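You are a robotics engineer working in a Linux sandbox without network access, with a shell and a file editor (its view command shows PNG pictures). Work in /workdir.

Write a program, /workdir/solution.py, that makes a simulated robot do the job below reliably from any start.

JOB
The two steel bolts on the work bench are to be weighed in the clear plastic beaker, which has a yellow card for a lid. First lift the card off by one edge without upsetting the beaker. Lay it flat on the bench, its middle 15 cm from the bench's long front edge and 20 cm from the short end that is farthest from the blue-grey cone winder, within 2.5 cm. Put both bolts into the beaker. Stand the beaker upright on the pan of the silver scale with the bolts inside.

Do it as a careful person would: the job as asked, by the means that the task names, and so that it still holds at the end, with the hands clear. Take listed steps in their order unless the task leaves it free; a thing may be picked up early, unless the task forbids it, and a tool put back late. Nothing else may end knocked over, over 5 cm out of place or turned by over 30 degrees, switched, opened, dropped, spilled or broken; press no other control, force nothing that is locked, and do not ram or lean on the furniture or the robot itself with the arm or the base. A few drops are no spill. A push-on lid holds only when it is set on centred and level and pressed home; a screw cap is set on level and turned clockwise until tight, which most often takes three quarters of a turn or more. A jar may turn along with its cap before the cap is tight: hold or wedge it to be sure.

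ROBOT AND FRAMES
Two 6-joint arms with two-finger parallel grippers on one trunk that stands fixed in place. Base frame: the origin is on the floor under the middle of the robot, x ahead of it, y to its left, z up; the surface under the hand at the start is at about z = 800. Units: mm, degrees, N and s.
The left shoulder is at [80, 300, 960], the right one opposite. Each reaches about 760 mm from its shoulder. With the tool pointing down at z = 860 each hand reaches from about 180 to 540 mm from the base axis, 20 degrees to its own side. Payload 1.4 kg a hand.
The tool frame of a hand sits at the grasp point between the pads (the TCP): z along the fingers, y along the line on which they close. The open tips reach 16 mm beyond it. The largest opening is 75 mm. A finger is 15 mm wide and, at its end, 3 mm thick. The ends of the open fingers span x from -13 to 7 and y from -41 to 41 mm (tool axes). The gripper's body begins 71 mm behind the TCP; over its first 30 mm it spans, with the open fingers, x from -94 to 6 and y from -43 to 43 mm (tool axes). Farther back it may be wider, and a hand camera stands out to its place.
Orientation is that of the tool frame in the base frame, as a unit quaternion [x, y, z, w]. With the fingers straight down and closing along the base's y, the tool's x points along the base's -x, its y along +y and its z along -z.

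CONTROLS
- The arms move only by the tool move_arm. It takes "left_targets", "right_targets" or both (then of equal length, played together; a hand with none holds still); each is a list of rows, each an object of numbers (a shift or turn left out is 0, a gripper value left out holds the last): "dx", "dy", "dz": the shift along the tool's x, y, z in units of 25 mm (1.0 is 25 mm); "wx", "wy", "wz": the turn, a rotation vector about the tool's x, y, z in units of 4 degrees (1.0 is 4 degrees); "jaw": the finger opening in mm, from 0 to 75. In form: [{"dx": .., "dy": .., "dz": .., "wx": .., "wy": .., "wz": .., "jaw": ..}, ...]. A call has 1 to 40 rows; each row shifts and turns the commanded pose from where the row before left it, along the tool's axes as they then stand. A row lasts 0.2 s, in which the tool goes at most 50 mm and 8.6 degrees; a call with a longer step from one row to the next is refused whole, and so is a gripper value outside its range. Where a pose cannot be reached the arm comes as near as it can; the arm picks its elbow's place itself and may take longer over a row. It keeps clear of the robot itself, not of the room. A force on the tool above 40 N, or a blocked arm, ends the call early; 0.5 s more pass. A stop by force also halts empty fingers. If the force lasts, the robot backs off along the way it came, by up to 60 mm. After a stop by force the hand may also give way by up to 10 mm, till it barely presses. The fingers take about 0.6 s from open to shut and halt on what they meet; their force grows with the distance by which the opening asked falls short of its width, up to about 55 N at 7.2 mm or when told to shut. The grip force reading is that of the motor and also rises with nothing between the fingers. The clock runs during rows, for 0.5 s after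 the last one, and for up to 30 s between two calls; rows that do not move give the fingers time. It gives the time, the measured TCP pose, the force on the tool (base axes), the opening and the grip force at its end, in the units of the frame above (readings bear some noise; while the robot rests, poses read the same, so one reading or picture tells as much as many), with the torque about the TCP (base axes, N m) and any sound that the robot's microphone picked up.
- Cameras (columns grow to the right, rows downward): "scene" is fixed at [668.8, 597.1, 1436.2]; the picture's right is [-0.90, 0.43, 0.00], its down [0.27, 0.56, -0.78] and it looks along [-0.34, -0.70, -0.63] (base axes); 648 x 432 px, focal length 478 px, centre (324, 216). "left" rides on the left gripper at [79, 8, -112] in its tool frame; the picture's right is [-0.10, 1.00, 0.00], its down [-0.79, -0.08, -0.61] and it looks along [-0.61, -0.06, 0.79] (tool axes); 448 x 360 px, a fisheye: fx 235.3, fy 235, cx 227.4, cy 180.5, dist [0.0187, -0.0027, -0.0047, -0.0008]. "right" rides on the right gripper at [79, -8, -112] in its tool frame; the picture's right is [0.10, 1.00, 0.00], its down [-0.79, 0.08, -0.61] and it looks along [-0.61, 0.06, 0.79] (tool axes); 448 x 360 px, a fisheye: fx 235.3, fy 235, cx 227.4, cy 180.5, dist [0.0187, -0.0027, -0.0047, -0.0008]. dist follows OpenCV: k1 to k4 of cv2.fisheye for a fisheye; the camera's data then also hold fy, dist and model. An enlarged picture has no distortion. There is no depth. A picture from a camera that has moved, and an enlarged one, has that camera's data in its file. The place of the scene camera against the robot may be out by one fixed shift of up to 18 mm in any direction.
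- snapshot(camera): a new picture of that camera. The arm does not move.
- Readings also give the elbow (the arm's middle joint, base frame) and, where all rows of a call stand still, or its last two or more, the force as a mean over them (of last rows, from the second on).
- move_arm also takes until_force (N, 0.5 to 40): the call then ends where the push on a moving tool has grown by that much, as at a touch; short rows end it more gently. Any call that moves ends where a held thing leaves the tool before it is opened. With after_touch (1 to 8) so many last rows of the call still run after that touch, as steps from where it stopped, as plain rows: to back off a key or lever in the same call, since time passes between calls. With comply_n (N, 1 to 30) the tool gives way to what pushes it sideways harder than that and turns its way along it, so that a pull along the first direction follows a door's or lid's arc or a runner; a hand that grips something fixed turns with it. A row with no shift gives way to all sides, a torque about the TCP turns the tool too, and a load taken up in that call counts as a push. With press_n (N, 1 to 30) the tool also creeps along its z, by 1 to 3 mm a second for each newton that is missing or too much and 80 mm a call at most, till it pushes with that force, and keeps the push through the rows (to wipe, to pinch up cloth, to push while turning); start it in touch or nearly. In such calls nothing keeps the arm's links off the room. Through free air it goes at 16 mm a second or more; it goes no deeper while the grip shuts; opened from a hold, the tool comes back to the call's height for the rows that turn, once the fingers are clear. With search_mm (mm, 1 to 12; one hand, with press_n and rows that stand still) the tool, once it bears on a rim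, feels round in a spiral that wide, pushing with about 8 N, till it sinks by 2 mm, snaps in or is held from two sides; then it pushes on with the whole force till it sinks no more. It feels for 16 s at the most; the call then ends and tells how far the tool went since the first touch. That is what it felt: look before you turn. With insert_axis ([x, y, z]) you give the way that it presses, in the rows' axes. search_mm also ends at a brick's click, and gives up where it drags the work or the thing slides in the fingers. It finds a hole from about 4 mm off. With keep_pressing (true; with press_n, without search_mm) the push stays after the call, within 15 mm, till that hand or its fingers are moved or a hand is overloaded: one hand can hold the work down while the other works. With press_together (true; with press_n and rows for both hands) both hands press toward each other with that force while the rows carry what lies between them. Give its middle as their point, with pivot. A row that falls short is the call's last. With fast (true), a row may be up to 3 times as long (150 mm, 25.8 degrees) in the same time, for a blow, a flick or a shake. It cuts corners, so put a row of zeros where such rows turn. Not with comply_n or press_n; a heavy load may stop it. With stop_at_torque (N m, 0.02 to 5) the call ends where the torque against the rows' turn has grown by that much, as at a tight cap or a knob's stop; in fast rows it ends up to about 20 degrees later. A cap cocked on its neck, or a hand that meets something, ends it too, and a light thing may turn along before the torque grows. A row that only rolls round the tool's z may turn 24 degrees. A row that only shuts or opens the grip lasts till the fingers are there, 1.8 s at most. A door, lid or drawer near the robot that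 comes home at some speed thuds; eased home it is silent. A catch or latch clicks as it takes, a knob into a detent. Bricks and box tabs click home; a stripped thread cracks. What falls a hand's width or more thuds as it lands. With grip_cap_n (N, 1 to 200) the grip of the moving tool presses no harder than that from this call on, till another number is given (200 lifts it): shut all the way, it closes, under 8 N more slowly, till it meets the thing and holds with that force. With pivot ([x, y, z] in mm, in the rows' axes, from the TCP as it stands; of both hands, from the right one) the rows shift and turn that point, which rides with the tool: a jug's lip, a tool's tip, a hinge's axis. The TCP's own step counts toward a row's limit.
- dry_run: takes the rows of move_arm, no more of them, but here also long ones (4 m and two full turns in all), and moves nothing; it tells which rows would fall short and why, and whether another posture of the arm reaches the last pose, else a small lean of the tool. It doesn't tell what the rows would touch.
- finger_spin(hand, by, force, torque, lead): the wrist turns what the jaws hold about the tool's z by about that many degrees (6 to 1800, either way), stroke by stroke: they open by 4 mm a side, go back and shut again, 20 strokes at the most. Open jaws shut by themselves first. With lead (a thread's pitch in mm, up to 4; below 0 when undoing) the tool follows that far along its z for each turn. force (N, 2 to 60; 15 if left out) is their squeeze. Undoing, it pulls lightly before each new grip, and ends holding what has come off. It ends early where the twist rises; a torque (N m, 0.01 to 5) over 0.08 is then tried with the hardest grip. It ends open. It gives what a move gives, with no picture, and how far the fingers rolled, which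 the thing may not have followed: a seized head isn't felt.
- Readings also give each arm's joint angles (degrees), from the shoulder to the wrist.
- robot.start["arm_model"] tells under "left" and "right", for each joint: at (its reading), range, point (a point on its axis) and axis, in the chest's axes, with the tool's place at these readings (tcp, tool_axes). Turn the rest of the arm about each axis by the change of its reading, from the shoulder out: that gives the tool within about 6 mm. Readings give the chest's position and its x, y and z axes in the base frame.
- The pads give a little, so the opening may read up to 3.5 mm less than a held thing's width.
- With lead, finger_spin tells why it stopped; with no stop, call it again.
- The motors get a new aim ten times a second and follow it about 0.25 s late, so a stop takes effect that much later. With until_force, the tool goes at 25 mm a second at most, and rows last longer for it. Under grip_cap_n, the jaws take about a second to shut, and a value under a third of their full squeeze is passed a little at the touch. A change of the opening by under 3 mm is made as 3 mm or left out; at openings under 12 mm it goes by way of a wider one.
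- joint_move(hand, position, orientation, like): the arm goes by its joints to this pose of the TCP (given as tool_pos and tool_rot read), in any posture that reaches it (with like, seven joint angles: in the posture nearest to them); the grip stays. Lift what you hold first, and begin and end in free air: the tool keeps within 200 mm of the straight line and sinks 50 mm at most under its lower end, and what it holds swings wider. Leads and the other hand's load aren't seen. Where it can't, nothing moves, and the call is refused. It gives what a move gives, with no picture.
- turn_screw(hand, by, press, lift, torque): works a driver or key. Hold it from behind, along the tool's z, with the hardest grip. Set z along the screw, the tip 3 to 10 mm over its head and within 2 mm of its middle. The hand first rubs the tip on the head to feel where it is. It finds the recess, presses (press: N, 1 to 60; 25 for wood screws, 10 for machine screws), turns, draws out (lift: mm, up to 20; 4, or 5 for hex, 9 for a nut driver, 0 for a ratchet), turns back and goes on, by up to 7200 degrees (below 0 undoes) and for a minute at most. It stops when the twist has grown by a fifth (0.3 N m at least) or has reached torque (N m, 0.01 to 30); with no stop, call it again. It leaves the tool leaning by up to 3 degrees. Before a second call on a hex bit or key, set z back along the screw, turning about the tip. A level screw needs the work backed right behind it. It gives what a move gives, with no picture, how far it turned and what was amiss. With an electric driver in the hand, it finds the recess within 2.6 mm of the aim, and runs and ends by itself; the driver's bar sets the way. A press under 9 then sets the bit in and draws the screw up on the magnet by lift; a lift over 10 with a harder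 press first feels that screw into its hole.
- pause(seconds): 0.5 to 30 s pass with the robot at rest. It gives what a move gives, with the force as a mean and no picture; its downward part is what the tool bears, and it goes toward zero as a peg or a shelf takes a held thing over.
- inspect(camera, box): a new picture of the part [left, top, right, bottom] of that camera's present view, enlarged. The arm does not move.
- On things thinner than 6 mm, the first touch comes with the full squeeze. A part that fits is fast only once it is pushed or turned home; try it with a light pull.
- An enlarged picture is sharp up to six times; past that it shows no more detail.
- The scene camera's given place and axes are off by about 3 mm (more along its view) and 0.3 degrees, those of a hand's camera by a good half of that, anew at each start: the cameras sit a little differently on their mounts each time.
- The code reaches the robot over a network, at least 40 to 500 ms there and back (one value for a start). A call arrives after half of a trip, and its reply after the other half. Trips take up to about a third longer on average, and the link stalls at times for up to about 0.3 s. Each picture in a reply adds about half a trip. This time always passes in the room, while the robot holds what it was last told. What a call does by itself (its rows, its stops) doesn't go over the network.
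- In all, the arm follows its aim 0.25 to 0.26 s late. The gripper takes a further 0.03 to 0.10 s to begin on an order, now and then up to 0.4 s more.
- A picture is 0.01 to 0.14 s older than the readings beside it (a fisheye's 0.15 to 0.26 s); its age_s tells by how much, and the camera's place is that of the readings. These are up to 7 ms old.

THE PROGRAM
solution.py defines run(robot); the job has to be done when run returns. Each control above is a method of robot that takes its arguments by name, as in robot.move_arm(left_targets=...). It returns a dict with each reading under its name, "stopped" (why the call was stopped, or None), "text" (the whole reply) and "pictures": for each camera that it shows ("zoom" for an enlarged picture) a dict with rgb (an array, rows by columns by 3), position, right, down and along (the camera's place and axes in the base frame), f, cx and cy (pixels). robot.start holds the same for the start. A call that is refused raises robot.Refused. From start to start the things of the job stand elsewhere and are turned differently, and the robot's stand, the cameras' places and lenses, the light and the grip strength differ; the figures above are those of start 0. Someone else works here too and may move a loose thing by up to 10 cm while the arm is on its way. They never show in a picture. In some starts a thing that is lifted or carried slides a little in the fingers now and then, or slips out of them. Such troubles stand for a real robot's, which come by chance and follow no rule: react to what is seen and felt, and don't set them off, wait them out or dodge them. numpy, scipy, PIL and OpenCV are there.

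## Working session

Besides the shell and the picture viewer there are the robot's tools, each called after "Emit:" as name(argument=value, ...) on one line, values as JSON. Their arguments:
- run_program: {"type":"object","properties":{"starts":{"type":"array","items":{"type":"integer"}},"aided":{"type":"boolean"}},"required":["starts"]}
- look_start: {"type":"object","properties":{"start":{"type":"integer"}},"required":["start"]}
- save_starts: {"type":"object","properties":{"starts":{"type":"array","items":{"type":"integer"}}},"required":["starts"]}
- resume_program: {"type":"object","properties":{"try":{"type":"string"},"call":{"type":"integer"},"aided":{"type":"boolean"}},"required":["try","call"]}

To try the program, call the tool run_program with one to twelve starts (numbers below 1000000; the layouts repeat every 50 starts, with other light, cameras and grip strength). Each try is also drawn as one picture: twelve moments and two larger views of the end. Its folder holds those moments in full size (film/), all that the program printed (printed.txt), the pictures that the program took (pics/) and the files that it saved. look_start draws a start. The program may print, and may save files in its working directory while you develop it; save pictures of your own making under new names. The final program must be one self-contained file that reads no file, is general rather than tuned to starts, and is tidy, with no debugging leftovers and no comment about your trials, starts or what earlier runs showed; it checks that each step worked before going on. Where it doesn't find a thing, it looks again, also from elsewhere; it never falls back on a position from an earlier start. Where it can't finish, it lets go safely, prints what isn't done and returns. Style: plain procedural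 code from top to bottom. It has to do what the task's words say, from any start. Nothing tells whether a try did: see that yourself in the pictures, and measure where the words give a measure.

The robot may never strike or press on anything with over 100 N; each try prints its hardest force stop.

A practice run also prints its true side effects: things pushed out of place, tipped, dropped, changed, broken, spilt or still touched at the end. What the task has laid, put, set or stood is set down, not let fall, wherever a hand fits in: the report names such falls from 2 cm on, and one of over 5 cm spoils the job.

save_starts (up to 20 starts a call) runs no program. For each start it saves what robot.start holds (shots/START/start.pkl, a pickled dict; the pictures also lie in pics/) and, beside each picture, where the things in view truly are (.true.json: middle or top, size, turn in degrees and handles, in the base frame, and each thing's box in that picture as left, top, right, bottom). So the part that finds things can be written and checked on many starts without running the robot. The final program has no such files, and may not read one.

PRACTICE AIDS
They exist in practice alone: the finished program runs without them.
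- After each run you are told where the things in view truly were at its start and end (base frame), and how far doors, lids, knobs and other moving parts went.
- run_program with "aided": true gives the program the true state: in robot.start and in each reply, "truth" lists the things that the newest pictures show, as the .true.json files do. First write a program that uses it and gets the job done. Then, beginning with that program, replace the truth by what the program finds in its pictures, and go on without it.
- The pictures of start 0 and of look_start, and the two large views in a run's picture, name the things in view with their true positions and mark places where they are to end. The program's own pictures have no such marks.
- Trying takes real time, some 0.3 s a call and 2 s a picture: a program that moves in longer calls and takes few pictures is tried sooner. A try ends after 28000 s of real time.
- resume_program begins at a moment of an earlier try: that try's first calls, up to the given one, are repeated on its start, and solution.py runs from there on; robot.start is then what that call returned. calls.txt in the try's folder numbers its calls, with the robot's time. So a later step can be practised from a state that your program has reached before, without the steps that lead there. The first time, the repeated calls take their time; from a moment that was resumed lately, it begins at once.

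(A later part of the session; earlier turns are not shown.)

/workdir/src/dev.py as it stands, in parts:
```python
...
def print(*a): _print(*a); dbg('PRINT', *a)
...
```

Emit:
run_program(starts=[26,33,15,35,36,37,38,39,1,2,3,4])

```text
start 26: the program ran to its end; ended at 286 s after 218 calls; force stops 0; side effects: none; picture: runs/022_start26/film.png
truly, at the start (base frame, mm): batch record card middle [425.0, -4.0, 886.0], turned 60.0 degrees; work bench top top [570.0, 300.0, 800.0], turned -90.0 degrees; steel bolt middle [415.0, -135.0, 813.0], turned -10.0 degrees; measuring beaker middle [425.0, -4.0, 843.0], turned 60.0 degrees; steel bolt middle [521.0, -122.0, 813.0], turned -163.0 degrees; bench scale pan top [558.0, 150.0, 818.0], turned -90.0 degrees; bench scale middle [540.0, 150.0, 809.0], turned -90.0 degrees; bench scale tare button middle [454.0, 95.0, 819.0], slid to -0.0 (shut 0.0, open 2.0); thickness gauge needle middle [726.0, 347.0, 935.0], turned to 298.8 degrees (shut -5.0, open 305.0); quilt swatch middle [710.0, 160.0, 808.0]; gauge plunger middle [760.0, 350.0, 983.0], slid to 49.8 (shut 0.0, open 50.0); nearly empty cone middle [710.0, 540.0, 884.0], turned 50.0 degrees; quilt swatch middle [470.0, 700.0, 811.0]
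truly, at the end (base frame, mm): batch record card middle [495.0, -251.0, 801.0], turned 24.0 degrees; work bench top top [570.0, 300.0, 800.0], turned -90.0 degrees; steel bolt middle [566.0, 149.0, 835.0], turned 26.0 degrees; measuring beaker middle [555.0, 152.0, 861.0], turned 82.0 degrees; steel bolt middle [543.0, 153.0, 829.0], turned -96.0 degrees; bench scale pan top [558.0, 150.0, 818.0], turned -90.0 degrees; bench scale tare button middle [454.0, 95.0, 819.0], slid to -0.0 (shut 0.0, open 2.0); bench scale middle [540.0, 150.0, 809.0], turned -90.0 degrees; quilt swatch middle [470.0, 700.0, 811.0]
truly, parts that move: bench scale tare button slides from 0 (shut) to 2 (open) mm: -0 at the start, -0 to -0 on the way, -0 at the end; thickness gauge needle turns from -5 (shut) to 305 (open) degrees: 298.8 at the start, 298.8 to 298.8 on the way, 298.8 at the end; gauge plunger slides from 0 (shut) to 50 (open) mm: 49.8 at the start, 49.8 to 49.8 on the way, 49.8 at the end; printer lid turns from 0 (shut) to 105 (open) degrees: -0 at the start, -0 to -0 on the way, -0 at the end

start 33: the program ran to its end; ended at 318 s after 222 calls; force stops 0; side effects: none; picture: runs/022_start33/film.png
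truly, at the start (base frame, mm): batch record card middle [613.0, -43.0, 886.0], turned 2.0 degrees; work bench top top [520.0, 350.0, 800.0], turned -90.0 degrees; steel bolt middle [401.0, -64.0, 813.0], turned 175.0 degrees; measuring beaker middle [613.0, -43.0, 843.0], turned 2.0 degrees; steel bolt middle [528.0, 73.0, 813.0], turned -102.0 degrees; bench scale pan top [508.0, 200.0, 818.0], turned -90.0 degrees; bench scale middle [490.0, 200.0, 809.0], turned -90.0 degrees; bench scale tare button middle [404.0, 145.0, 819.0], slid to -0.0 (shut 0.0, open 2.0); quilt swatch middle [660.0, 210.0, 808.0]; thickness gauge needle middle [676.0, 397.0, 935.0], turned to 298.8 degrees (shut -5.0, open 305.0); gauge plunger middle [710.0, 400.0, 983.0], slid to 49.8 (shut 0.0, open 50.0); nearly empty cone middle [660.0, 590.0, 884.0], turned 50.0 degrees
truly, at the end (base frame, mm): batch record card middle [443.0, -206.0, 801.0], turned -6.0 degrees; work bench top top [520.0, 350.0, 800.0], turned -90.0 degrees; steel bolt middle [500.0, 192.0, 835.0], turned -170.0 degrees; measuring beaker middle [510.0, 197.0, 861.0], turned 38.0 degrees; steel bolt middle [516.0, 199.0, 835.0], turned -118.0 degrees; bench scale pan top [508.0, 200.0, 818.0], turned -90.0 degrees; bench scale tare button middle [404.0, 145.0, 819.0], slid to -0.0 (shut 0.0, open 2.0); bench scale middle [490.0, 200.0, 809.0], turned -90.0 degrees; quilt swatch middle [660.0, 210.0, 808.0]; gauge plunger middle [710.0, 400.0, 983.0], slid to 49.8 (shut 0.0, open 50.0)
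truly, parts that move: bench scale tare button slides from 0 (shut) to 2 (open) mm: -0 at the start, -0 to -0 on the way, -0 at the end; thickness gauge needle turns from -5 (shut) to 305 (open) degrees: 298.8 at the start, 298.8 to 298.8 on the way, 298.8 at the end; gauge plunger slides from 0 (shut) to 50 (open) mm: 49.8 at the start, 49.8 to 49.8 on the way, 49.8 at the end; print button slides from 0 (shut) to 5 (open) mm: -0 at the start, -0 to -0 on the way, -0 at the end; printer lid turns from 0 (shut) to 105 (open) degrees: -0 at the start, -0 to -0 on the way, -0 at the end

start 15: the program ran to its end; ended at 348 s after 231 calls; force stops 0; side effects: none; picture: runs/022_start15/film.png
truly, at the start (base frame, mm): batch record card middle [472.0, -56.0, 886.0], turned 164.0 degrees; work bench top top [520.0, 300.0, 800.0], turned -90.0 degrees; steel bolt middle [368.0, -144.0, 813.0], turned 6.0 degrees; measuring beaker middle [472.0, -56.0, 843.0], turned 164.0 degrees; steel bolt middle [347.0, -87.0, 813.0], turned 83.0 degrees; bench scale pan top [508.0, 150.0, 818.0], turned -90.0 degrees; bench scale middle [490.0, 150.0, 809.0], turned -90.0 degrees; bench scale tare button middle [404.0, 95.0, 819.0], slid to -0.0 (shut 0.0, open 2.0); thickness gauge needle middle [676.0, 347.0, 935.0], turned to 298.8 degrees (shut -5.0, open 305.0); quilt swatch middle [660.0, 160.0, 808.0]; gauge plunger middle [710.0, 350.0, 983.0], slid to 49.8 (shut 0.0, open 50.0); nearly empty cone middle [660.0, 540.0, 884.0], turned 50.0 degrees; quilt swatch middle [420.0, 700.0, 811.0]
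truly, at the end (base frame, mm): batch record card middle [443.0, -250.0, 801.0], turned 116.0 degrees; work bench top top [520.0, 300.0, 800.0], turned -90.0 degrees; steel bolt middle [519.0, 154.0, 835.0], turned 37.0 degrees; measuring beaker middle [506.0, 155.0, 861.0], turned -173.0 degrees; steel bolt middle [498.0, 165.0, 829.0], turned 55.0 degrees; bench scale pan top [508.0, 150.0, 818.0], turned -90.0 degrees; bench scale tare button middle [404.0, 95.0, 819.0], slid to -0.0 (shut 0.0, open 2.0); bench scale middle [490.0, 150.0, 809.0], turned -90.0 degrees; quilt swatch middle [420.0, 700.0, 811.0]; gauge plunger middle [710.0, 350.0, 983.0], slid to 49.8 (shut 0.0, open 50.0)
truly, parts that move: bench scale tare button slides from 0 (shut) to 2 (open) mm: -0 at the start, -0 to -0 on the way, -0 at the end; thickness gauge needle turns from -5 (shut) to 305 (open) degrees: 298.8 at the start, 298.8 to 298.8 on the way, 298.8 at the end; gauge plunger slides from 0 (shut) to 50 (open) mm: 49.8 at the start, 49.8 to 49.8 on the way, 49.8 at the end; print button slides from 0 (shut) to 5 (open) mm: -0 at the start, -0 to -0 on the way, -0 at the end

start 35: the program ran to its end; ended at 241 s after 177 calls; force stops 0; side effects: none; picture: runs/022_start35/film.png
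truly, at the start (base frame, mm): batch record card middle [514.0, -58.0, 886.0], turned 18.0 degrees; work bench top top [520.0, 350.0, 800.0], turned -90.0 degrees; steel bolt middle [396.0, 44.0, 813.0], turned 11.0 degrees; measuring beaker middle [514.0, -58.0, 843.0], turned 18.0 degrees; steel bolt middle [396.0, 1.0, 813.0], turned 30.0 degrees; bench scale pan top [508.0, 200.0, 818.0], turned -90.0 degrees; bench scale middle [490.0, 200.0, 809.0], turned -90.0 degrees; bench scale tare button middle [404.0, 145.0, 819.0], slid to -0.0 (shut 0.0, open 2.0); quilt swatch middle [660.0, 210.0, 808.0]; gauge plunger middle [710.0, 400.0, 983.0], slid to 49.8 (shut 0.0, open 50.0); nearly empty cone middle [660.0, 590.0, 884.0], turned 50.0 degrees
truly, at the end (base frame, mm): batch record card middle [443.0, -203.0, 801.0], turned -3.0 degrees; work bench top top [520.0, 350.0, 800.0], turned -90.0 degrees; steel bolt middle [505.0, 186.0, 835.0], turned -26.0 degrees; measuring beaker middle [509.0, 200.0, 861.0], turned 45.0 degrees; steel bolt middle [497.0, 197.0, 829.0], turned 178.0 degrees; bench scale pan top [508.0, 200.0, 818.0], turned -90.0 degrees; bench scale tare button middle [404.0, 145.0, 819.0], slid to -0.0 (shut 0.0, open 2.0); bench scale middle [490.0, 200.0, 809.0], turned -90.0 degrees; quilt swatch middle [660.0, 210.0, 808.0]
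truly, parts that move: bench scale tare button slides from 0 (shut) to 2 (open) mm: -0 at the start, -0 to -0 on the way, -0 at the end; gauge plunger slides from 0 (shut) to 50 (open) mm: 49.8 at the start, 49.8 to 49.8 on the way, 49.8 at the end; print button slides from 0 (shut) to 5 (open) mm: -0 at the start, -0 to -0 on the way, -0 at the end; printer lid turns from 0 (shut) to 105 (open) degrees: -0 at the start, -0 to -0 on the way, -0 at the end

start 36: the program ran to its end; ended at 298 s after 217 calls; force stops 0; side effects: none; picture: runs/022_start36/film.png
truly, at the start (base frame, mm): batch record card middle [607.0, -16.0, 886.0], turned -18.0 degrees; work bench top top [520.0, 300.0, 800.0], turned -90.0 degrees; steel bolt middle [342.0, -172.0, 813.0], turned 108.0 degrees; measuring beaker middle [607.0, -16.0, 843.0], turned -18.0 degrees; steel bolt middle [484.0, -136.0, 813.0], turned -154.0 degrees; bench scale pan top [508.0, 150.0, 818.0], turned -90.0 degrees; bench scale middle [490.0, 150.0, 809.0], turned -90.0 degrees; bench scale tare button middle [404.0, 95.0, 819.0], slid to -0.0 (shut 0.0, open 2.0); thickness gauge needle middle [676.0, 347.0, 935.0], turned to 298.8 degrees (shut -5.0, open 305.0); quilt swatch middle [660.0, 160.0, 808.0]; gauge plunger middle [710.0, 350.0, 983.0], slid to 49.8 (shut 0.0, open 50.0); nearly empty cone middle [660.0, 540.0, 884.0], turned 50.0 degrees; quilt swatch middle [420.0, 700.0, 811.0]
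truly, at the end (base frame, mm): batch record card middle [438.0, -255.0, 801.0], turned 38.0 degrees; work bench top top [520.0, 300.0, 800.0], turned -90.0 degrees; steel bolt middle [506.0, 147.0, 835.0], turned 142.0 degrees; measuring beaker middle [507.0, 150.0, 861.0], turned 12.0 degrees; steel bolt middle [493.0, 155.0, 829.0], turned -40.0 degrees; bench scale pan top [508.0, 150.0, 818.0], turned -90.0 degrees; bench scale tare button middle [404.0, 95.0, 819.0], slid to -0.0 (shut 0.0, open 2.0); bench scale middle [490.0, 150.0, 809.0], turned -90.0 degrees; gauge plunger middle [710.0, 350.0, 983.0], slid to 49.8 (shut 0.0, open 50.0)
truly, parts that move: bench scale tare button slides from 0 (shut) to 2 (open) mm: -0 at the start, -0 to -0 on the way, -0 at the end; thickness gauge needle turns from -5 (shut) to 305 (open) degrees: 298.8 at the start, 298.8 to 298.8 on the way, 298.8 at the end; gauge plunger slides from 0 (shut) to 50 (open) mm: 49.8 at the start, 49.8 to 49.8 on the way, 49.8 at the end; printer lid turns from 0 (shut) to 105 (open) degrees: -0 at the start, -0 to -0 on the way, -0 at the end; print button slides from 0 (shut) to 5 (open) mm: -0 at the start, -0 to -0 on the way, -0 at the end

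start 37: the program ran to its end; ended at 283 s after 184 calls; force stops 0; side effects: none; picture: runs/022_start37/film.png
truly, at the start (base frame, mm): batch record card middle [546.0, -28.0, 886.0], turned -91.0 degrees; work bench top top [520.0, 350.0, 800.0], turned -90.0 degrees; steel bolt middle [366.0, -172.0, 813.0], turned -5.0 degrees; measuring beaker middle [546.0, -28.0, 843.0], turned -91.0 degrees; steel bolt middle [325.0, 134.0, 813.0], turned 165.0 degrees; bench scale pan top [508.0, 200.0, 818.0], turned -90.0 degrees; bench scale middle [490.0, 200.0, 809.0], turned -90.0 degrees; bench scale tare button middle [404.0, 145.0, 819.0], slid to -0.0 (shut 0.0, open 2.0); quilt swatch middle [660.0, 210.0, 808.0]; thickness gauge needle middle [676.0, 397.0, 935.0], turned to 298.8 degrees (shut -5.0, open 305.0); gauge plunger middle [710.0, 400.0, 983.0], slid to 49.8 (shut 0.0, open 50.0); nearly empty cone middle [660.0, 590.0, 884.0], turned 50.0 degrees
truly, at the end (base frame, mm): batch record card middle [441.0, -203.0, 801.0], turned -121.0 degrees; work bench top top [520.0, 350.0, 800.0], turned -90.0 degrees; steel bolt middle [521.0, 217.0, 859.0], turned 23.0 degrees; measuring beaker middle [509.0, 201.0, 861.0], turned -76.0 degrees; steel bolt middle [510.0, 209.0, 835.0], turned 155.0 degrees; bench scale pan top [508.0, 200.0, 818.0], turned -90.0 degrees; bench scale tare button middle [404.0, 145.0, 819.0], slid to -0.0 (shut 0.0, open 2.0); bench scale middle [490.0, 200.0, 809.0], turned -90.0 degrees; quilt swatch middle [660.0, 210.0, 808.0]; gauge plunger middle [710.0, 400.0, 983.0], slid to 49.8 (shut 0.0, open 50.0)
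truly, parts that move: bench scale tare button slides from 0 (shut) to 2 (open) mm: -0 at the start, -0 to -0 on the way, -0 at the end; thickness gauge needle turns from -5 (shut) to 305 (open) degrees: 298.8 at the start, 298.8 to 298.8 on the way, 298.8 at the end; gauge plunger slides from 0 (shut) to 50 (open) mm: 49.8 at the start, 49.8 to 49.8 on the way, 49.8 at the end; print button slides from 0 (shut) to 5 (open) mm: -0 at the start, -0 to -0 on the way, -0 at the end

start 38: the program ran to its end; ended at 251 s after 201 calls; force stops 0; side effects: none; picture: runs/022_start38/film.png
truly, at the start (base frame, mm): batch record card middle [438.0, 12.0, 886.0], turned -82.0 degrees; work bench top top [470.0, 300.0, 800.0], turned -90.0 degrees; steel bolt middle [327.0, -128.0, 813.0], turned 156.0 degrees; measuring beaker middle [438.0, 12.0, 843.0], turned -82.0 degrees; steel bolt middle [357.0, 17.0, 813.0], turned 118.0 degrees; bench scale pan top [458.0, 150.0, 818.0], turned -90.0 degrees; bench scale middle [440.0, 150.0, 809.0], turned -90.0 degrees; bench scale tare button middle [354.0, 95.0, 819.0], slid to -0.0 (shut 0.0, open 2.0); quilt swatch middle [610.0, 160.0, 808.0]; gauge plunger middle [660.0, 350.0, 983.0], slid to 49.8 (shut 0.0, open 50.0); nearly empty cone middle [610.0, 540.0, 884.0], turned 50.0 degrees; quilt swatch middle [370.0, 700.0, 811.0]; nearly empty cone middle [740.0, 540.0, 884.0], turned 70.0 degrees; sewing oil bottle middle [830.0, -235.0, 879.0], turned -90.0 degrees; thread cone middle [800.0, -120.0, 884.0], turned 30.0 degrees; oil bottle cap middle [830.0, -235.0, 953.0], turned -90.0 degrees
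truly, at the end (base frame, mm): batch record card middle [394.0, -250.0, 801.0], turned -127.0 degrees; work bench top top [470.0, 300.0, 800.0], turned -90.0 degrees; steel bolt middle [473.0, 154.0, 835.0], turned -169.0 degrees; measuring beaker middle [455.0, 152.0, 861.0], turned -65.0 degrees; steel bolt middle [444.0, 148.0, 829.0], turned 91.0 degrees; bench scale pan top [458.0, 150.0, 818.0], turned -90.0 degrees; bench scale tare button middle [354.0, 95.0, 819.0], slid to -0.0 (shut 0.0, open 2.0); bench scale middle [440.0, 150.0, 809.0], turned -90.0 degrees; gauge plunger middle [660.0, 350.0, 983.0], slid to 49.8 (shut 0.0, open 50.0); nearly empty cone middle [610.0, 540.0, 884.0], turned 50.0 degrees; quilt swatch middle [610.0, 160.0, 808.0]
truly, parts that move: bench scale tare button slides from 0 (shut) to 2 (open) mm: -0 at the start, -0 to -0 on the way, -0 at the end; gauge plunger slides from 0 (shut) to 50 (open) mm: 49.8 at the start, 49.8 to 49.8 on the way, 49.8 at the end; print button slides from 0 (shut) to 5 (open) mm: -0 at the start, -0 to -0 on the way, -0 at the end; thickness gauge needle turns from -5 (shut) to 305 (open) degrees: 298.8 at the start, 298.8 to 298.8 on the way, 298.8 at the end

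start 39: the program ran to its end; ended at 244 s after 203 calls; force stops 0; side effects: none; picture: runs/022_start39/film.png
truly, at the start (base frame, mm): batch record card middle [559.0, -32.0, 886.0], turned 82.0 degrees; work bench top top [570.0, 300.0, 800.0], turned -90.0 degrees; steel bolt middle [374.0, -6.0, 813.0], turned 125.0 degrees; measuring beaker middle [559.0, -32.0, 843.0], turned 82.0 degrees; steel bolt middle [353.0, 83.0, 813.0], turned 143.0 degrees; bench scale pan top [558.0, 150.0, 818.0], turned -90.0 degrees; bench scale middle [540.0, 150.0, 809.0], turned -90.0 degrees; bench scale tare button middle [454.0, 95.0, 819.0], slid to -0.0 (shut 0.0, open 2.0); thickness gauge needle middle [726.0, 347.0, 935.0], turned to 298.8 degrees (shut -5.0, open 305.0); quilt swatch middle [710.0, 160.0, 808.0]; gauge plunger middle [760.0, 350.0, 983.0], slid to 49.8 (shut 0.0, open 50.0); nearly empty cone middle [710.0, 540.0, 884.0], turned 50.0 degrees; quilt swatch middle [470.0, 700.0, 811.0]
truly, at the end (base frame, mm): batch record card middle [491.0, -249.0, 801.0], turned -23.0 degrees; work bench top top [570.0, 300.0, 800.0], turned -90.0 degrees; steel bolt middle [566.0, 165.0, 835.0], turned 104.0 degrees; measuring beaker middle [556.0, 151.0, 861.0], turned 100.0 degrees; steel bolt middle [561.0, 136.0, 829.0], turned -93.0 degrees; bench scale pan top [558.0, 150.0, 818.0], turned -90.0 degrees; bench scale tare button middle [454.0, 95.0, 819.0], slid to -0.0 (shut 0.0, open 2.0); bench scale middle [540.0, 150.0, 809.0], turned -90.0 degrees; quilt swatch middle [470.0, 700.0, 811.0]
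truly, parts that move: bench scale tare button slides from 0 (shut) to 2 (open) mm: -0 at the start, -0 to -0 on the way, -0 at the end; thickness gauge needle turns from -5 (shut) to 305 (open) degrees: 298.8 at the start, 298.8 to 298.8 on the way, 298.8 at the end; gauge plunger slides from 0 (shut) to 50 (open) mm: 49.8 at the start, 49.8 to 49.8 on the way, 49.8 at the end; print button slides from 0 (shut) to 5 (open) mm: -0 at the start, -0 to -0 on the way, -0 at the end; printer lid turns from 0 (shut) to 105 (open) degrees: -0 at the start, -0 to -0 on the way, -0 at the end

start 1: the program ran to its end; ended at 290 s after 246 calls; force stops 0; side effects: none; picture: runs/022_start1/film.png
truly, at the start (base frame, mm): batch record card middle [566.0, 9.0, 886.0], turned 58.0 degrees; work bench top top [570.0, 400.0, 800.0], turned -90.0 degrees; steel bolt middle [373.0, 53.0, 813.0], turned -177.0 degrees; measuring beaker middle [566.0, 9.0, 843.0], turned 58.0 degrees; steel bolt middle [423.0, -2.0, 813.0], turned -11.0 degrees; bench scale pan top [558.0, 250.0, 818.0], turned -90.0 degrees; bench scale tare button middle [454.0, 195.0, 819.0], slid to -0.0 (shut 0.0, open 2.0); bench scale middle [540.0, 250.0, 809.0], turned -90.0 degrees; quilt swatch middle [710.0, 260.0, 808.0]; thickness gauge needle middle [726.0, 447.0, 935.0], turned to 298.8 degrees (shut -5.0, open 305.0); gauge plunger middle [760.0, 450.0, 983.0], slid to 49.8 (shut 0.0, open 50.0)
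truly, at the end (base frame, mm): batch record card middle [494.0, -147.0, 801.0], turned 35.0 degrees; work bench top top [570.0, 400.0, 800.0], turned -90.0 degrees; steel bolt middle [546.0, 252.0, 829.0], turned -89.0 degrees; measuring beaker middle [557.0, 247.0, 861.0], turned 79.0 degrees; steel bolt middle [558.0, 264.0, 829.0], turned 77.0 degrees; bench scale pan top [558.0, 250.0, 818.0], turned -90.0 degrees; bench scale tare button middle [454.0, 195.0, 819.0], slid to -0.0 (shut 0.0, open 2.0); bench scale middle [540.0, 250.0, 809.0], turned -90.0 degrees
truly, parts that move: bench scale tare button slides from 0 (shut) to 2 (open) mm: -0 at the start, -0 to -0 on the way, -0 at the end; thickness gauge needle turns from -5 (shut) to 305 (open) degrees: 298.8 at the start, 298.8 to 298.8 on the way, 298.8 at the end; gauge plunger slides from 0 (shut) to 50 (open) mm: 49.8 at the start, 49.8 to 49.8 on the way, 49.8 at the end; print button slides from 0 (shut) to 5 (open) mm: -0 at the start, -0 to -0 on the way, -0 at the end; printer lid turns from 0 (shut) to 105 (open) degrees: -0 at the start, -0 to -0 on the way, -0 at the end

start 2: the program ran to its end; ended at 372 s after 258 calls; force stops 0; side effects: none; picture: runs/022_start2/film.png
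truly, at the start (base frame, mm): batch record card middle [609.0, 15.0, 886.0], turned -158.0 degrees; work bench top top [620.0, 350.0, 800.0], turned -90.0 degrees; steel bolt middle [451.0, -40.0, 813.0], turned 157.0 degrees; measuring beaker middle [609.0, 15.0, 843.0], turned -158.0 degrees; steel bolt middle [424.0, 106.0, 813.0], turned 38.0 degrees; bench scale pan top [608.0, 200.0, 818.0], turned -90.0 degrees; bench scale tare button middle [504.0, 145.0, 819.0], slid to -0.0 (shut 0.0, open 2.0); bench scale middle [590.0, 200.0, 809.0], turned -90.0 degrees; quilt swatch middle [760.0, 210.0, 808.0]; thickness gauge needle middle [776.0, 397.0, 935.0], turned to 298.8 degrees (shut -5.0, open 305.0); gauge plunger middle [810.0, 400.0, 983.0], slid to 49.8 (shut 0.0, open 50.0)
truly, at the end (base frame, mm): batch record card middle [542.0, -203.0, 801.0], turned -155.0 degrees; work bench top top [620.0, 350.0, 800.0], turned -90.0 degrees; steel bolt middle [603.0, 208.0, 829.0], turned -87.0 degrees; measuring beaker middle [609.0, 199.0, 861.0], turned -143.0 degrees; steel bolt middle [626.0, 194.0, 835.0], turned 58.0 degrees; bench scale pan top [608.0, 200.0, 818.0], turned -90.0 degrees; bench scale tare button middle [504.0, 145.0, 819.0], slid to -0.0 (shut 0.0, open 2.0); bench scale middle [590.0, 200.0, 809.0], turned -90.0 degrees
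truly, parts that move: bench scale tare button slides from 0 (shut) to 2 (open) mm: -0 at the start, -0 to -0 on the way, -0 at the end; thickness gauge needle turns from -5 (shut) to 305 (open) degrees: 298.8 at the start, 298.8 to 298.8 on the way, 298.8 at the end; gauge plunger slides from 0 (shut) to 50 (open) mm: 49.8 at the start, 49.8 to 49.8 on the way, 49.8 at the end; print button slides from 0 (shut) to 5 (open) mm: -0 at the start, -0 to -0 on the way, -0 at the end

start 3: the program ran to its end; ended at 239 s after 189 calls; force stops 0; side effects: none; picture: runs/022_start3/film.png
truly, at the start (base frame, mm): batch record card middle [396.0, -44.0, 886.0], turned 97.0 degrees; work bench top top [520.0, 350.0, 800.0], turned -90.0 degrees; steel bolt middle [507.0, -89.0, 813.0], turned -105.0 degrees; measuring beaker middle [396.0, -44.0, 843.0], turned 97.0 degrees; steel bolt middle [339.0, 91.0, 813.0], turned -65.0 degrees; bench scale pan top [508.0, 200.0, 818.0], turned -90.0 degrees; bench scale middle [490.0, 200.0, 809.0], turned -90.0 degrees; bench scale tare button middle [404.0, 145.0, 819.0], slid to -0.0 (shut 0.0, open 2.0); quilt swatch middle [660.0, 210.0, 808.0]; thickness gauge needle middle [676.0, 397.0, 935.0], turned to 298.8 degrees (shut -5.0, open 305.0); gauge plunger middle [710.0, 400.0, 983.0], slid to 49.8 (shut 0.0, open 50.0); nearly empty cone middle [660.0, 590.0, 884.0], turned 50.0 degrees
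truly, at the end (base frame, mm): batch record card middle [442.0, -196.0, 801.0], turned 46.0 degrees; work bench top top [520.0, 350.0, 800.0], turned -90.0 degrees; steel bolt middle [512.0, 201.0, 838.0], turned -72.0 degrees; measuring beaker middle [508.0, 200.0, 861.0], turned 128.0 degrees; steel bolt middle [494.0, 209.0, 835.0], turned -45.0 degrees; bench scale pan top [508.0, 200.0, 818.0], turned -90.0 degrees; bench scale tare button middle [404.0, 145.0, 819.0], slid to -0.0 (shut 0.0, open 2.0); bench scale middle [490.0, 200.0, 809.0], turned -90.0 degrees
truly, parts that move: bench scale tare button slides from 0 (shut) to 2 (open) mm: -0 at the start, -0 to -0 on the way, -0 at the end; thickness gauge needle turns from -5 (shut) to 305 (open) degrees: 298.8 at the start, 298.8 to 298.8 on the way, 298.8 at the end; gauge plunger slides from 0 (shut) to 50 (open) mm: 49.8 at the start, 49.8 to 49.8 on the way, 49.8 at the end; print button slides from 0 (shut) to 5 (open) mm: -0 at the start, -0 to -0 on the way, -0 at the end; printer lid turns from 0 (shut) to 105 (open) degrees: -0 at the start, -0 to -0 on the way, -0 at the end

start 4: the program ran to its end; ended at 263 s after 211 calls; force stops 0; side effects: none; picture: runs/022_start4/film.png
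truly, at the start (base frame, mm): batch record card middle [429.0, -51.0, 886.0], turned 111.0 degrees; work bench top top [520.0, 350.0, 800.0], turned -90.0 degrees; steel bolt middle [348.0, -1.0, 813.0], turned -6.0 degrees; measuring beaker middle [429.0, -51.0, 843.0], turned 111.0 degrees; steel bolt middle [340.0, 45.0, 813.0], turned -43.0 degrees; bench scale pan top [508.0, 200.0, 818.0], turned -90.0 degrees; bench scale middle [490.0, 200.0, 809.0], turned -90.0 degrees; bench scale tare button middle [404.0, 145.0, 819.0], slid to -0.0 (shut 0.0, open 2.0); quilt swatch middle [660.0, 210.0, 808.0]; thickness gauge needle middle [676.0, 397.0, 935.0], turned to 298.8 degrees (shut -5.0, open 305.0); gauge plunger middle [710.0, 400.0, 983.0], slid to 49.8 (shut 0.0, open 50.0); nearly empty cone middle [660.0, 590.0, 884.0], turned 50.0 degrees
truly, at the end (base frame, mm): batch record card middle [440.0, -198.0, 801.0], turned 74.0 degrees; work bench top top [520.0, 350.0, 800.0], turned -90.0 degrees; steel bolt middle [517.0, 204.0, 829.0], turned -102.0 degrees; measuring beaker middle [504.0, 201.0, 861.0], turned 141.0 degrees; steel bolt middle [493.0, 194.0, 835.0], turned 10.0 degrees; bench scale pan top [508.0, 200.0, 818.0], turned -90.0 degrees; bench scale tare button middle [404.0, 145.0, 819.0], slid to -0.0 (shut 0.0, open 2.0); bench scale middle [490.0, 200.0, 809.0], turned -90.0 degrees; quilt swatch middle [660.0, 210.0, 808.0]
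truly, parts that move: bench scale tare button slides from 0 (shut) to 2 (open) mm: -0 at the start, -0 to -0 on the way, -0 at the end; thickness gauge needle turns from -5 (shut) to 305 (open) degrees: 298.8 at the start, 298.8 to 298.8 on the way, 298.8 at the end; gauge plunger slides from 0 (shut) to 50 (open) mm: 49.8 at the start, 49.8 to 49.8 on the way, 49.8 at the end; print button slides from 0 (shut) to 5 (open) mm: -0 at the start, -0 to -0 on the way, -0 at the end; printer lid turns from 0 (shut) to 105 (open) degrees: -0 at the start, -0 to -0 on the way, -0 at the end
```

```bash
cd /workdir && cat > k8.py <<'E'
import glob,re,sys,numpy as np
D={}
for f in sorted(sum([glob.glob('runs/%s_*/notes.txt'%a) for a in sys.argv[1:]],[])):
    tag=f.split('/')[1].replace('_start','/')
    for l in open(f):
        t=l.split()
        if len(t)<3: continue
        def add(k,v): D.setdefault(k,[]).append((float(v),tag+t[0]))
        nums=lambda s:[float(x) for x in re.findall(r'-?\d+\.?\d*',s)]
        if t[1]=='find': add('find '+t[2]+' '+('scene' if t[3]=='scene' else 'hand'),t[4])
        elif t[1]=='sight': add('sight beaker',t[3]); add('-beaker shift',-np.linalg.norm(nums(l[l.rindex('['):])))
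        elif t[1]=='beaker' and t[2]=='slide': add('slide score',t[4]); add('-slide',-float(t[3]))
        elif t[1:4]==['card','in','place']: add('card in place '+t[4][0],t[5])
        elif t[1]=='bolt' and t[2]=='shift': add('-bolt shift',-np.linalg.norm(nums(l[l.rindex('['):l.rindex(']')])))
        elif t[1]=='identify' and float(t[-2])>0.38: add('identify '+('scene' if t[2]=='scene' else 'hand'),t[-2])
        elif t[1]=='cpu': add('-cpu',-float(t[2]))
        elif t[1] in('PRINT','STOP') or 'sound' in l: print(tag,l.strip()[:150])
for k,v in sorted(D.items()):
    v.sort(); print(k,len(v),'med %.2f'%np.median([x[0] for x in v]),' '.join('%.2f@%s'%x for x in v[:5]))
E
python3 k8.py 022; python3 k8.py 020 014 | grep -v "^0[12]"
```

```text
-beaker shift 64 med -1.57 -6.80@022/33[180] -4.13@022/2[203] -3.98@022/37[110] -3.94@022/3[151] -3.41@022/33[172]
-bolt shift 24 med -2.53 -6.17@022/1[125] -5.41@022/33[112] -5.13@022/39[82] -5.10@022/3[82] -4.30@022/26[88]
-cpu 12 med -14.45 -23.74@022/15[231] -19.51@022/1[246] -19.26@022/2[258] -19.13@022/38[201] -16.09@022/4[211]
-slide 16 med 0.50 -3.00@022/1[103] -1.00@022/1[226] -1.00@022/39[181] -0.00@022/2[96] -0.00@022/33[204]
card in place s 12 med 1.00 1.00@022/15[71] 1.00@022/1[51] 1.00@022/26[47] 1.00@022/2[47] 1.00@022/33[47]
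find beaker scene 64 med 0.69 0.59@022/35[146] 0.61@022/1[209] 0.61@022/26[187] 0.62@022/1[163] 0.63@022/33[214]
find card scene 60 med 1.00 0.71@022/2[254] 0.71@022/2[74] 0.76@022/37[180] 0.76@022/37[68] 1.00@022/15[227]
find scale scene 48 med 0.81 0.52@022/26[34] 0.57@022/26[185] 0.57@022/26[208] 0.59@022/26[216] 0.64@022/15[221]
identify hand 28 med 0.62 0.57@022/15[108] 0.57@022/37[80] 0.59@022/26[145] 0.60@022/3[120] 0.60@022/3[82]
identify scene 69 med 0.67 0.40@022/1[44] 0.41@022/2[117] 0.42@022/1[46] 0.43@022/38[44] 0.46@022/38[42]
sight beaker 64 med 0.64 0.49@022/1[215] 0.55@022/1[89] 0.55@022/37[110] 0.55@022/37[91] 0.56@022/33[192]
slide score 16 med 0.33 0.28@022/2[96] 0.31@022/26[198] 0.31@022/33[94] 0.31@022/38[180] 0.32@022/1[103]
-beaker shift 80 med -1.65 -6.99@014/17[138] -4.74@020/26[162] -4.53@020/26[150] -4.46@020/26[219] -4.46@020/26[171]
-bolt shift 47 med -2.47 -8.82@020/31[137] -6.18@020/32[124] -5.81@020/33[251] -4.54@020/30[83] -4.44@014/14[116]
-cpu 22 med -16.51 -52.84@014/15[701] -21.79@020/26[280] -18.87@014/17[237] -18.44@020/31[210] -17.68@020/32[200]
-slide 15 med 0.00 -13.00@020/27[175] -2.00@020/25[162] -2.00@020/33[94] -1.00@020/23[210] -1.00@020/23[90]
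card in place r 2 med 1.00 1.00@020/27[49] 1.00@020/32[187]
card in place s 23 med 1.00 0.55@020/27[47] 0.59@020/32[185] 1.00@014/13[47] 1.00@014/14[47] 1.00@014/15[71]
find beaker hand 60 med 0.20 0.14@014/15[236] 0.14@014/15[511] 0.15@014/15[265] 0.15@014/15[318] 0.15@014/15[347]
find beaker scene 132 med 0.72 0.17@014/15[541] 0.18@014/15[623] 0.19@014/15[213] 0.20@014/15[295] 0.20@014/15[459]
find card scene 111 med 1.00 0.59@020/32[180] 0.78@014/14[177] 0.78@014/14[71] 0.85@020/27[225] 0.85@020/27[78]
find scale scene 77 med 0.80 0.51@020/26[34] 0.55@014/21[34] 0.56@014/21[216] 0.56@020/26[144] 0.56@020/26[153]
identify hand 49 med 0.63 0.53@020/31[137] 0.56@014/18[89] 0.56@020/32[124] 0.57@014/15[141] 0.57@014/18[136]
identify scene 129 med 0.70 0.39@020/31[46] 0.42@020/23[44] 0.50@020/31[44] 0.53@014/19[44] 0.55@014/17[119]
sight beaker 80 med 0.64 0.14@014/17[138] 0.35@020/26[150] 0.35@020/26[162] 0.36@020/26[263] 0.37@020/26[195]
slide score 15 med 0.32 0.15@020/28[158] 0.25@020/23[90] 0.27@020/30[180] 0.29@020/33[356] 0.30@020/27[208]
```

```bash
cd /workdir && cp solution.py sol_v2.py && (echo "INJECT={'aim_into_beaker':(0.05,0.4),'beaker':(0.02,0.6)}"; cat src/inj.py) >> solution.py
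```

```text
(no output)
```

Emit:
run_program(starts=[27,5,6,7], aided=true)

```text
start 27: the program ran to its end; ended at 351 s after 271 calls; force stops 0; side effects: none; picture: runs/023_start27/film.png
truly, at the start (base frame, mm): batch record card middle [422.0, 49.0, 886.0], turned -52.0 degrees; work bench top top [520.0, 350.0, 800.0], turned -90.0 degrees; steel bolt middle [508.0, -92.0, 813.0], turned -127.0 degrees; measuring beaker middle [422.0, 49.0, 843.0], turned -52.0 degrees; steel bolt middle [384.0, -60.0, 813.0], turned 68.0 degrees; bench scale pan top [508.0, 200.0, 818.0], turned -90.0 degrees; bench scale middle [490.0, 200.0, 809.0], turned -90.0 degrees; bench scale tare button middle [404.0, 145.0, 819.0], slid to -0.0 (shut 0.0, open 2.0); quilt swatch middle [660.0, 210.0, 808.0]; thickness gauge needle middle [676.0, 397.0, 935.0], turned to 298.8 degrees (shut -5.0, open 305.0); gauge plunger middle [710.0, 400.0, 983.0], slid to 49.8 (shut 0.0, open 50.0); nearly empty cone middle [660.0, 590.0, 884.0], turned 50.0 degrees
truly, at the end (base frame, mm): batch record card middle [444.0, -202.0, 801.0], turned -108.0 degrees; work bench top top [520.0, 350.0, 800.0], turned -90.0 degrees; steel bolt middle [503.0, 211.0, 835.0], turned -157.0 degrees; measuring beaker middle [505.0, 198.0, 861.0], turned -65.0 degrees; steel bolt middle [520.0, 196.0, 835.0], turned 119.0 degrees; bench scale pan top [508.0, 200.0, 818.0], turned -90.0 degrees; bench scale tare button middle [404.0, 145.0, 819.0], slid to -0.0 (shut 0.0, open 2.0); bench scale middle [490.0, 200.0, 809.0], turned -90.0 degrees; quilt swatch middle [660.0, 210.0, 808.0]; gauge plunger middle [710.0, 400.0, 983.0], slid to 49.8 (shut 0.0,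 open 50.0)
truly, parts that move: bench scale tare button slides from 0 (shut) to 2 (open) mm: -0 at the start, -0 to -0 on the way, -0 at the end; thickness gauge needle turns from -5 (shut) to 305 (open) degrees: 298.8 at the start, 298.8 to 298.8 on the way, 298.8 at the end; gauge plunger slides from 0 (shut) to 50 (open) mm: 49.8 at the start, 49.8 to 49.8 on the way, 49.8 at the end; printer lid turns from 0 (shut) to 105 (open) degrees: -0 at the start, -0 to -0 on the way, -0 at the end
Trouble: injected
Trouble: injected

start 5: the program ran to its end; ended at 406 s after 294 calls; force stops 0; side effects: none; picture: runs/023_start5/film.png
truly, at the start (base frame, mm): batch record card middle [563.0, 46.0, 886.0], turned -169.0 degrees; work bench top top [570.0, 350.0, 800.0], turned -90.0 degrees; steel bolt middle [352.0, -65.0, 813.0], turned 89.0 degrees; measuring beaker middle [563.0, 46.0, 843.0], turned -169.0 degrees; steel bolt middle [405.0, -103.0, 813.0], turned 163.0 degrees; bench scale pan top [558.0, 200.0, 818.0], turned -90.0 degrees; bench scale tare button middle [454.0, 145.0, 819.0], slid to -0.0 (shut 0.0, open 2.0); bench scale middle [540.0, 200.0, 809.0], turned -90.0 degrees; quilt swatch middle [710.0, 210.0, 808.0]; gauge plunger middle [760.0, 400.0, 983.0], slid to 49.8 (shut 0.0, open 50.0); nearly empty cone middle [710.0, 590.0, 884.0], turned 50.0 degrees
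truly, at the end (base frame, mm): batch record card middle [490.0, -206.0, 801.0], turned -137.0 degrees; work bench top top [570.0, 350.0, 800.0], turned -90.0 degrees; steel bolt middle [557.0, 204.0, 835.0], turned 117.0 degrees; measuring beaker middle [559.0, 205.0, 861.0], turned -160.0 degrees; steel bolt middle [559.0, 222.0, 829.0], turned -112.0 degrees; bench scale pan top [558.0, 200.0, 818.0], turned -90.0 degrees; bench scale tare button middle [454.0, 145.0, 819.0], slid to -0.0 (shut 0.0, open 2.0); bench scale middle [540.0, 200.0, 809.0], turned -90.0 degrees
truly, parts that move: bench scale tare button slides from 0 (shut) to 2 (open) mm: -0 at the start, -0 to -0 on the way, -0 at the end; gauge plunger slides from 0 (shut) to 50 (open) mm: 49.8 at the start, 49.8 to 49.8 on the way, 49.8 at the end; print button slides from 0 (shut) to 5 (open) mm: -0 at the start, -0 to -0 on the way, -0 at the end; printer lid turns from 0 (shut) to 105 (open) degrees: -0 at the start, -0 to -0 on the way, -0 at the end
Trouble: injected
Trouble: injected

start 6: the program ran to its end; ended at 329 s after 261 calls; force stops 0; side effects: none; picture: runs/023_start6/film.png
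truly, at the start (base frame, mm): batch record card middle [536.0, 61.0, 886.0], turned -3.0 degrees; work bench top top [570.0, 350.0, 800.0], turned -90.0 degrees; steel bolt middle [497.0, -71.0, 813.0], turned 99.0 degrees; measuring beaker middle [536.0, 61.0, 843.0], turned -3.0 degrees; steel bolt middle [415.0, 21.0, 813.0], turned -148.0 degrees; bench scale pan top [558.0, 200.0, 818.0], turned -90.0 degrees; bench scale tare button middle [454.0, 145.0, 819.0], slid to -0.0 (shut 0.0, open 2.0); bench scale middle [540.0, 200.0, 809.0], turned -90.0 degrees; quilt swatch middle [710.0, 210.0, 808.0]; thickness gauge needle middle [726.0, 397.0, 935.0], turned to 298.8 degrees (shut -5.0, open 305.0); gauge plunger middle [760.0, 400.0, 983.0], slid to 49.8 (shut 0.0, open 50.0); nearly empty cone middle [710.0, 590.0, 884.0], turned 50.0 degrees
truly, at the end (base frame, mm): batch record card middle [489.0, -201.0, 801.0], turned -17.0 degrees; work bench top top [570.0, 350.0, 800.0], turned -90.0 degrees; steel bolt middle [551.0, 192.0, 829.0], turned 56.0 degrees; measuring beaker middle [553.0, 199.0, 861.0], turned 16.0 degrees; steel bolt middle [542.0, 210.0, 829.0], turned -71.0 degrees; bench scale pan top [558.0, 200.0, 818.0], turned -90.0 degrees; bench scale tare button middle [454.0, 145.0, 819.0], slid to -0.0 (shut 0.0, open 2.0); bench scale middle [540.0, 200.0, 809.0], turned -90.0 degrees
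truly, parts that move: bench scale tare button slides from 0 (shut) to 2 (open) mm: -0 at the start, -0 to -0 on the way, -0 at the end; thickness gauge needle turns from -5 (shut) to 305 (open) degrees: 298.8 at the start, 298.8 to 298.8 on the way, 298.8 at the end; gauge plunger slides from 0 (shut) to 50 (open) mm: 49.8 at the start, 49.8 to 49.8 on the way, 49.8 at the end; print button slides from 0 (shut) to 5 (open) mm: -0 at the start, -0 to -0 on the way, -0 at the end
Trouble: injected
Trouble: injected

start 7: the program ran to its end; ended at 1059 s after 759 calls; force stops 0; side effects: oil beaker tipped; bolt on the floor; measuring beaker was let fall 4 cm into its place; picture: runs/023_start7/film.png
truly, at the start (base frame, mm): batch record card middle [426.0, 92.0, 886.0], turned 100.0 degrees; work bench top top [470.0, 400.0, 800.0], turned -90.0 degrees; steel bolt middle [316.0, -152.0, 813.0], turned 13.0 degrees; measuring beaker middle [426.0, 92.0, 843.0], turned 100.0 degrees; steel bolt middle [272.0, 79.0, 813.0], turned 159.0 degrees; bench scale pan top [458.0, 250.0, 818.0], turned -90.0 degrees; bench scale middle [440.0, 250.0, 809.0], turned -90.0 degrees; bench scale tare button middle [354.0, 195.0, 819.0], slid to -0.0 (shut 0.0, open 2.0); quilt swatch middle [610.0, 260.0, 808.0]; thickness gauge needle middle [626.0, 447.0, 935.0], turned to 298.8 degrees (shut -5.0, open 305.0); gauge plunger middle [660.0, 450.0, 983.0], slid to 49.8 (shut 0.0, open 50.0); nearly empty cone middle [610.0, 640.0, 884.0], turned 50.0 degrees; sponge middle [760.0, 90.0, 816.0]; print button middle [823.0, 198.0, 897.0], slid to -0.0 (shut 0.0, open 5.0)
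truly, at the end (base frame, mm): batch record card middle [391.0, -153.0, 801.0], turned 70.0 degrees; work bench top top [470.0, 400.0, 800.0], turned -90.0 degrees; steel bolt middle [364.0, 119.0, 810.0], turned -74.0 degrees; measuring beaker middle [354.0, 118.0, 832.0], turned 90.0 degrees; bench scale pan top [458.0, 250.0, 818.0], turned -90.0 degrees; bench scale tare button middle [354.0, 195.0, 819.0], slid to -0.0 (shut 0.0, open 2.0); bench scale middle [440.0, 250.0, 809.0], turned -90.0 degrees; thickness gauge needle middle [626.0, 447.0, 935.0], turned to 298.8 degrees (shut -5.0, open 305.0); quilt swatch middle [610.0, 260.0, 808.0]; gauge plunger middle [660.0, 450.0, 983.0], slid to 49.8 (shut 0.0, open 50.0)
truly, parts that move: bench scale tare button slides from 0 (shut) to 2 (open) mm: -0 at the start, -0 to -0 on the way, -0 at the end; thickness gauge needle turns from -5 (shut) to 305 (open) degrees: 298.8 at the start, 298.8 to 298.8 on the way, 298.8 at the end; gauge plunger slides from 0 (shut) to 50 (open) mm: 49.8 at the start, 49.8 to 49.8 on the way, 49.8 at the end; print button slides from 0 (shut) to 5 (open) mm: -0 at the start, -0 to -0 on the way, -0 at the end
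Trouble: injected
Trouble: no hand can bring a bolt to the beaker
Trouble: no hand can bring a bolt to the beaker
Trouble: no hand can bring a bolt to the beaker
Trouble: no hand can bring a bolt to the beaker
Trouble: no hand can bring a bolt to the beaker
Trouble: no hand can bring a bolt to the beaker
Trouble: no hand can bring a bolt to the beaker
Trouble: no hand can bring a bolt to the beaker
Trouble: no hand can bring a bolt to the beaker
Trouble: no hand can bring a bolt to the beaker
Trouble: injected
Trouble: the beaker was not found upright
Trouble: the beaker was not found upright
Trouble: the beaker was not found upright
Trouble: the beaker was not found upright
Not done: putting both bolts into the beaker
Not done: standing the beaker on the scale
```

```bash
cd /workdir && grep -v "identify\|find\|hold" runs/023_start7/notes.txt | cut -c1-130 | head -24; grep identify runs/023_start7/notes.txt | awk '$(NF-1)>0.42' | head -12 | cut -c1-100; grep -h "INJECT\|STOP\|sound" runs/023_start{27,5,6}/notes.txt | cut -c1-130
```

```text
[32] calib 0.09 [70, np.float64(5.378952993312042)] [425.4  91.  885.6  99.9] [ 240.8 -352.1    0.1] [ 0.3 -0.  -0.4 -5.4  1.7 -0.
[38] card off goal [ 34.6 242.9  85.3]
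[47] card in place scene 0.9 [0.2 0.  0.  0.8]
[67] card off goal [ 0.1 -3.9  0. ]
[75] bolt plan left [271.4  77.5 800. ] None
[79] bolt shift [0.4 0.4 0. ] None
[87] INJECT drop
[90] PRINT Trouble: injected
[121] bolt plan right [ 315.7 -154.4  800. ] None
[126] bolt shift [-1.1 -0.8  0. ] None
[141] sight beaker 0.67 [-1.5 -0.6  1.3] [-0.7  0.4  0. ]
[158] sight beaker 0.72 [-1.3 -1.1  1.1] [-0.5 -0.1  0. ]
[186] PRINT Trouble: no hand can bring a bolt to the beaker
[210] PRINT Trouble: no hand can bring a bolt to the beaker
[234] PRINT Trouble: no hand can bring a bolt to the beaker
[258] PRINT Trouble: no hand can bring a bolt to the beaker
[286] PRINT Trouble: no hand can bring a bolt to the beaker
[314] PRINT Trouble: no hand can bring a bolt to the beaker
[338] PRINT Trouble: no hand can bring a bolt to the beaker
[362] PRINT Trouble: no hand can bring a bolt to the beaker
[386] PRINT Trouble: no hand can bring a bolt to the beaker
[414] PRINT Trouble: no hand can bring a bolt to the beaker
[419] beaker off pan [ -31.  -158.4  -18. ]
[427] sight beaker 0.64 [ 6.6 -4.7 -1.9] [-0.2 -0.3  0. ]
[42] identify scene [ 315.7 -154.4  800. ] 0.63 0.63 0.01
[44] identify scene [271.2  77.3 800. ] 0.66 0.66 0.01
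[73] identify scene [271.4  77.5 800. ] 0.69 0.69 0.01
[75] identify scene [ 315.9 -154.6  800. ] 0.65 0.65 0.01
[79] identify left [271.7  77.9 800. ] 0.64 0.64 0.03
[100] identify scene [ 315.7 -154.4  800. ] 0.66 0.66 0.01
[119] identify left [356.1 197.  800. ] 0.57 0.57 0.03
[126] identify right [ 314.6 -155.1  800. ] 0.61 0.61 0.05
[165] identify scene [340.1 202.  800. ] 0.39 0.46 0.13
[182] identify left [356.1 196.7 800. ] 0.56 0.56 0.03
[193] identify scene [340.1 202.4 800. ] 0.41 0.44 0.16
[201] identify scene [565.6 216.8 800. ] 0.25 0.43 0.16
[101] INJECT drop
[225] INJECT beaker 0.15
[96] INJECT drop
[223] INJECT beaker 0.44
[85] INJECT drop
[198] INJECT beaker 0.52
```

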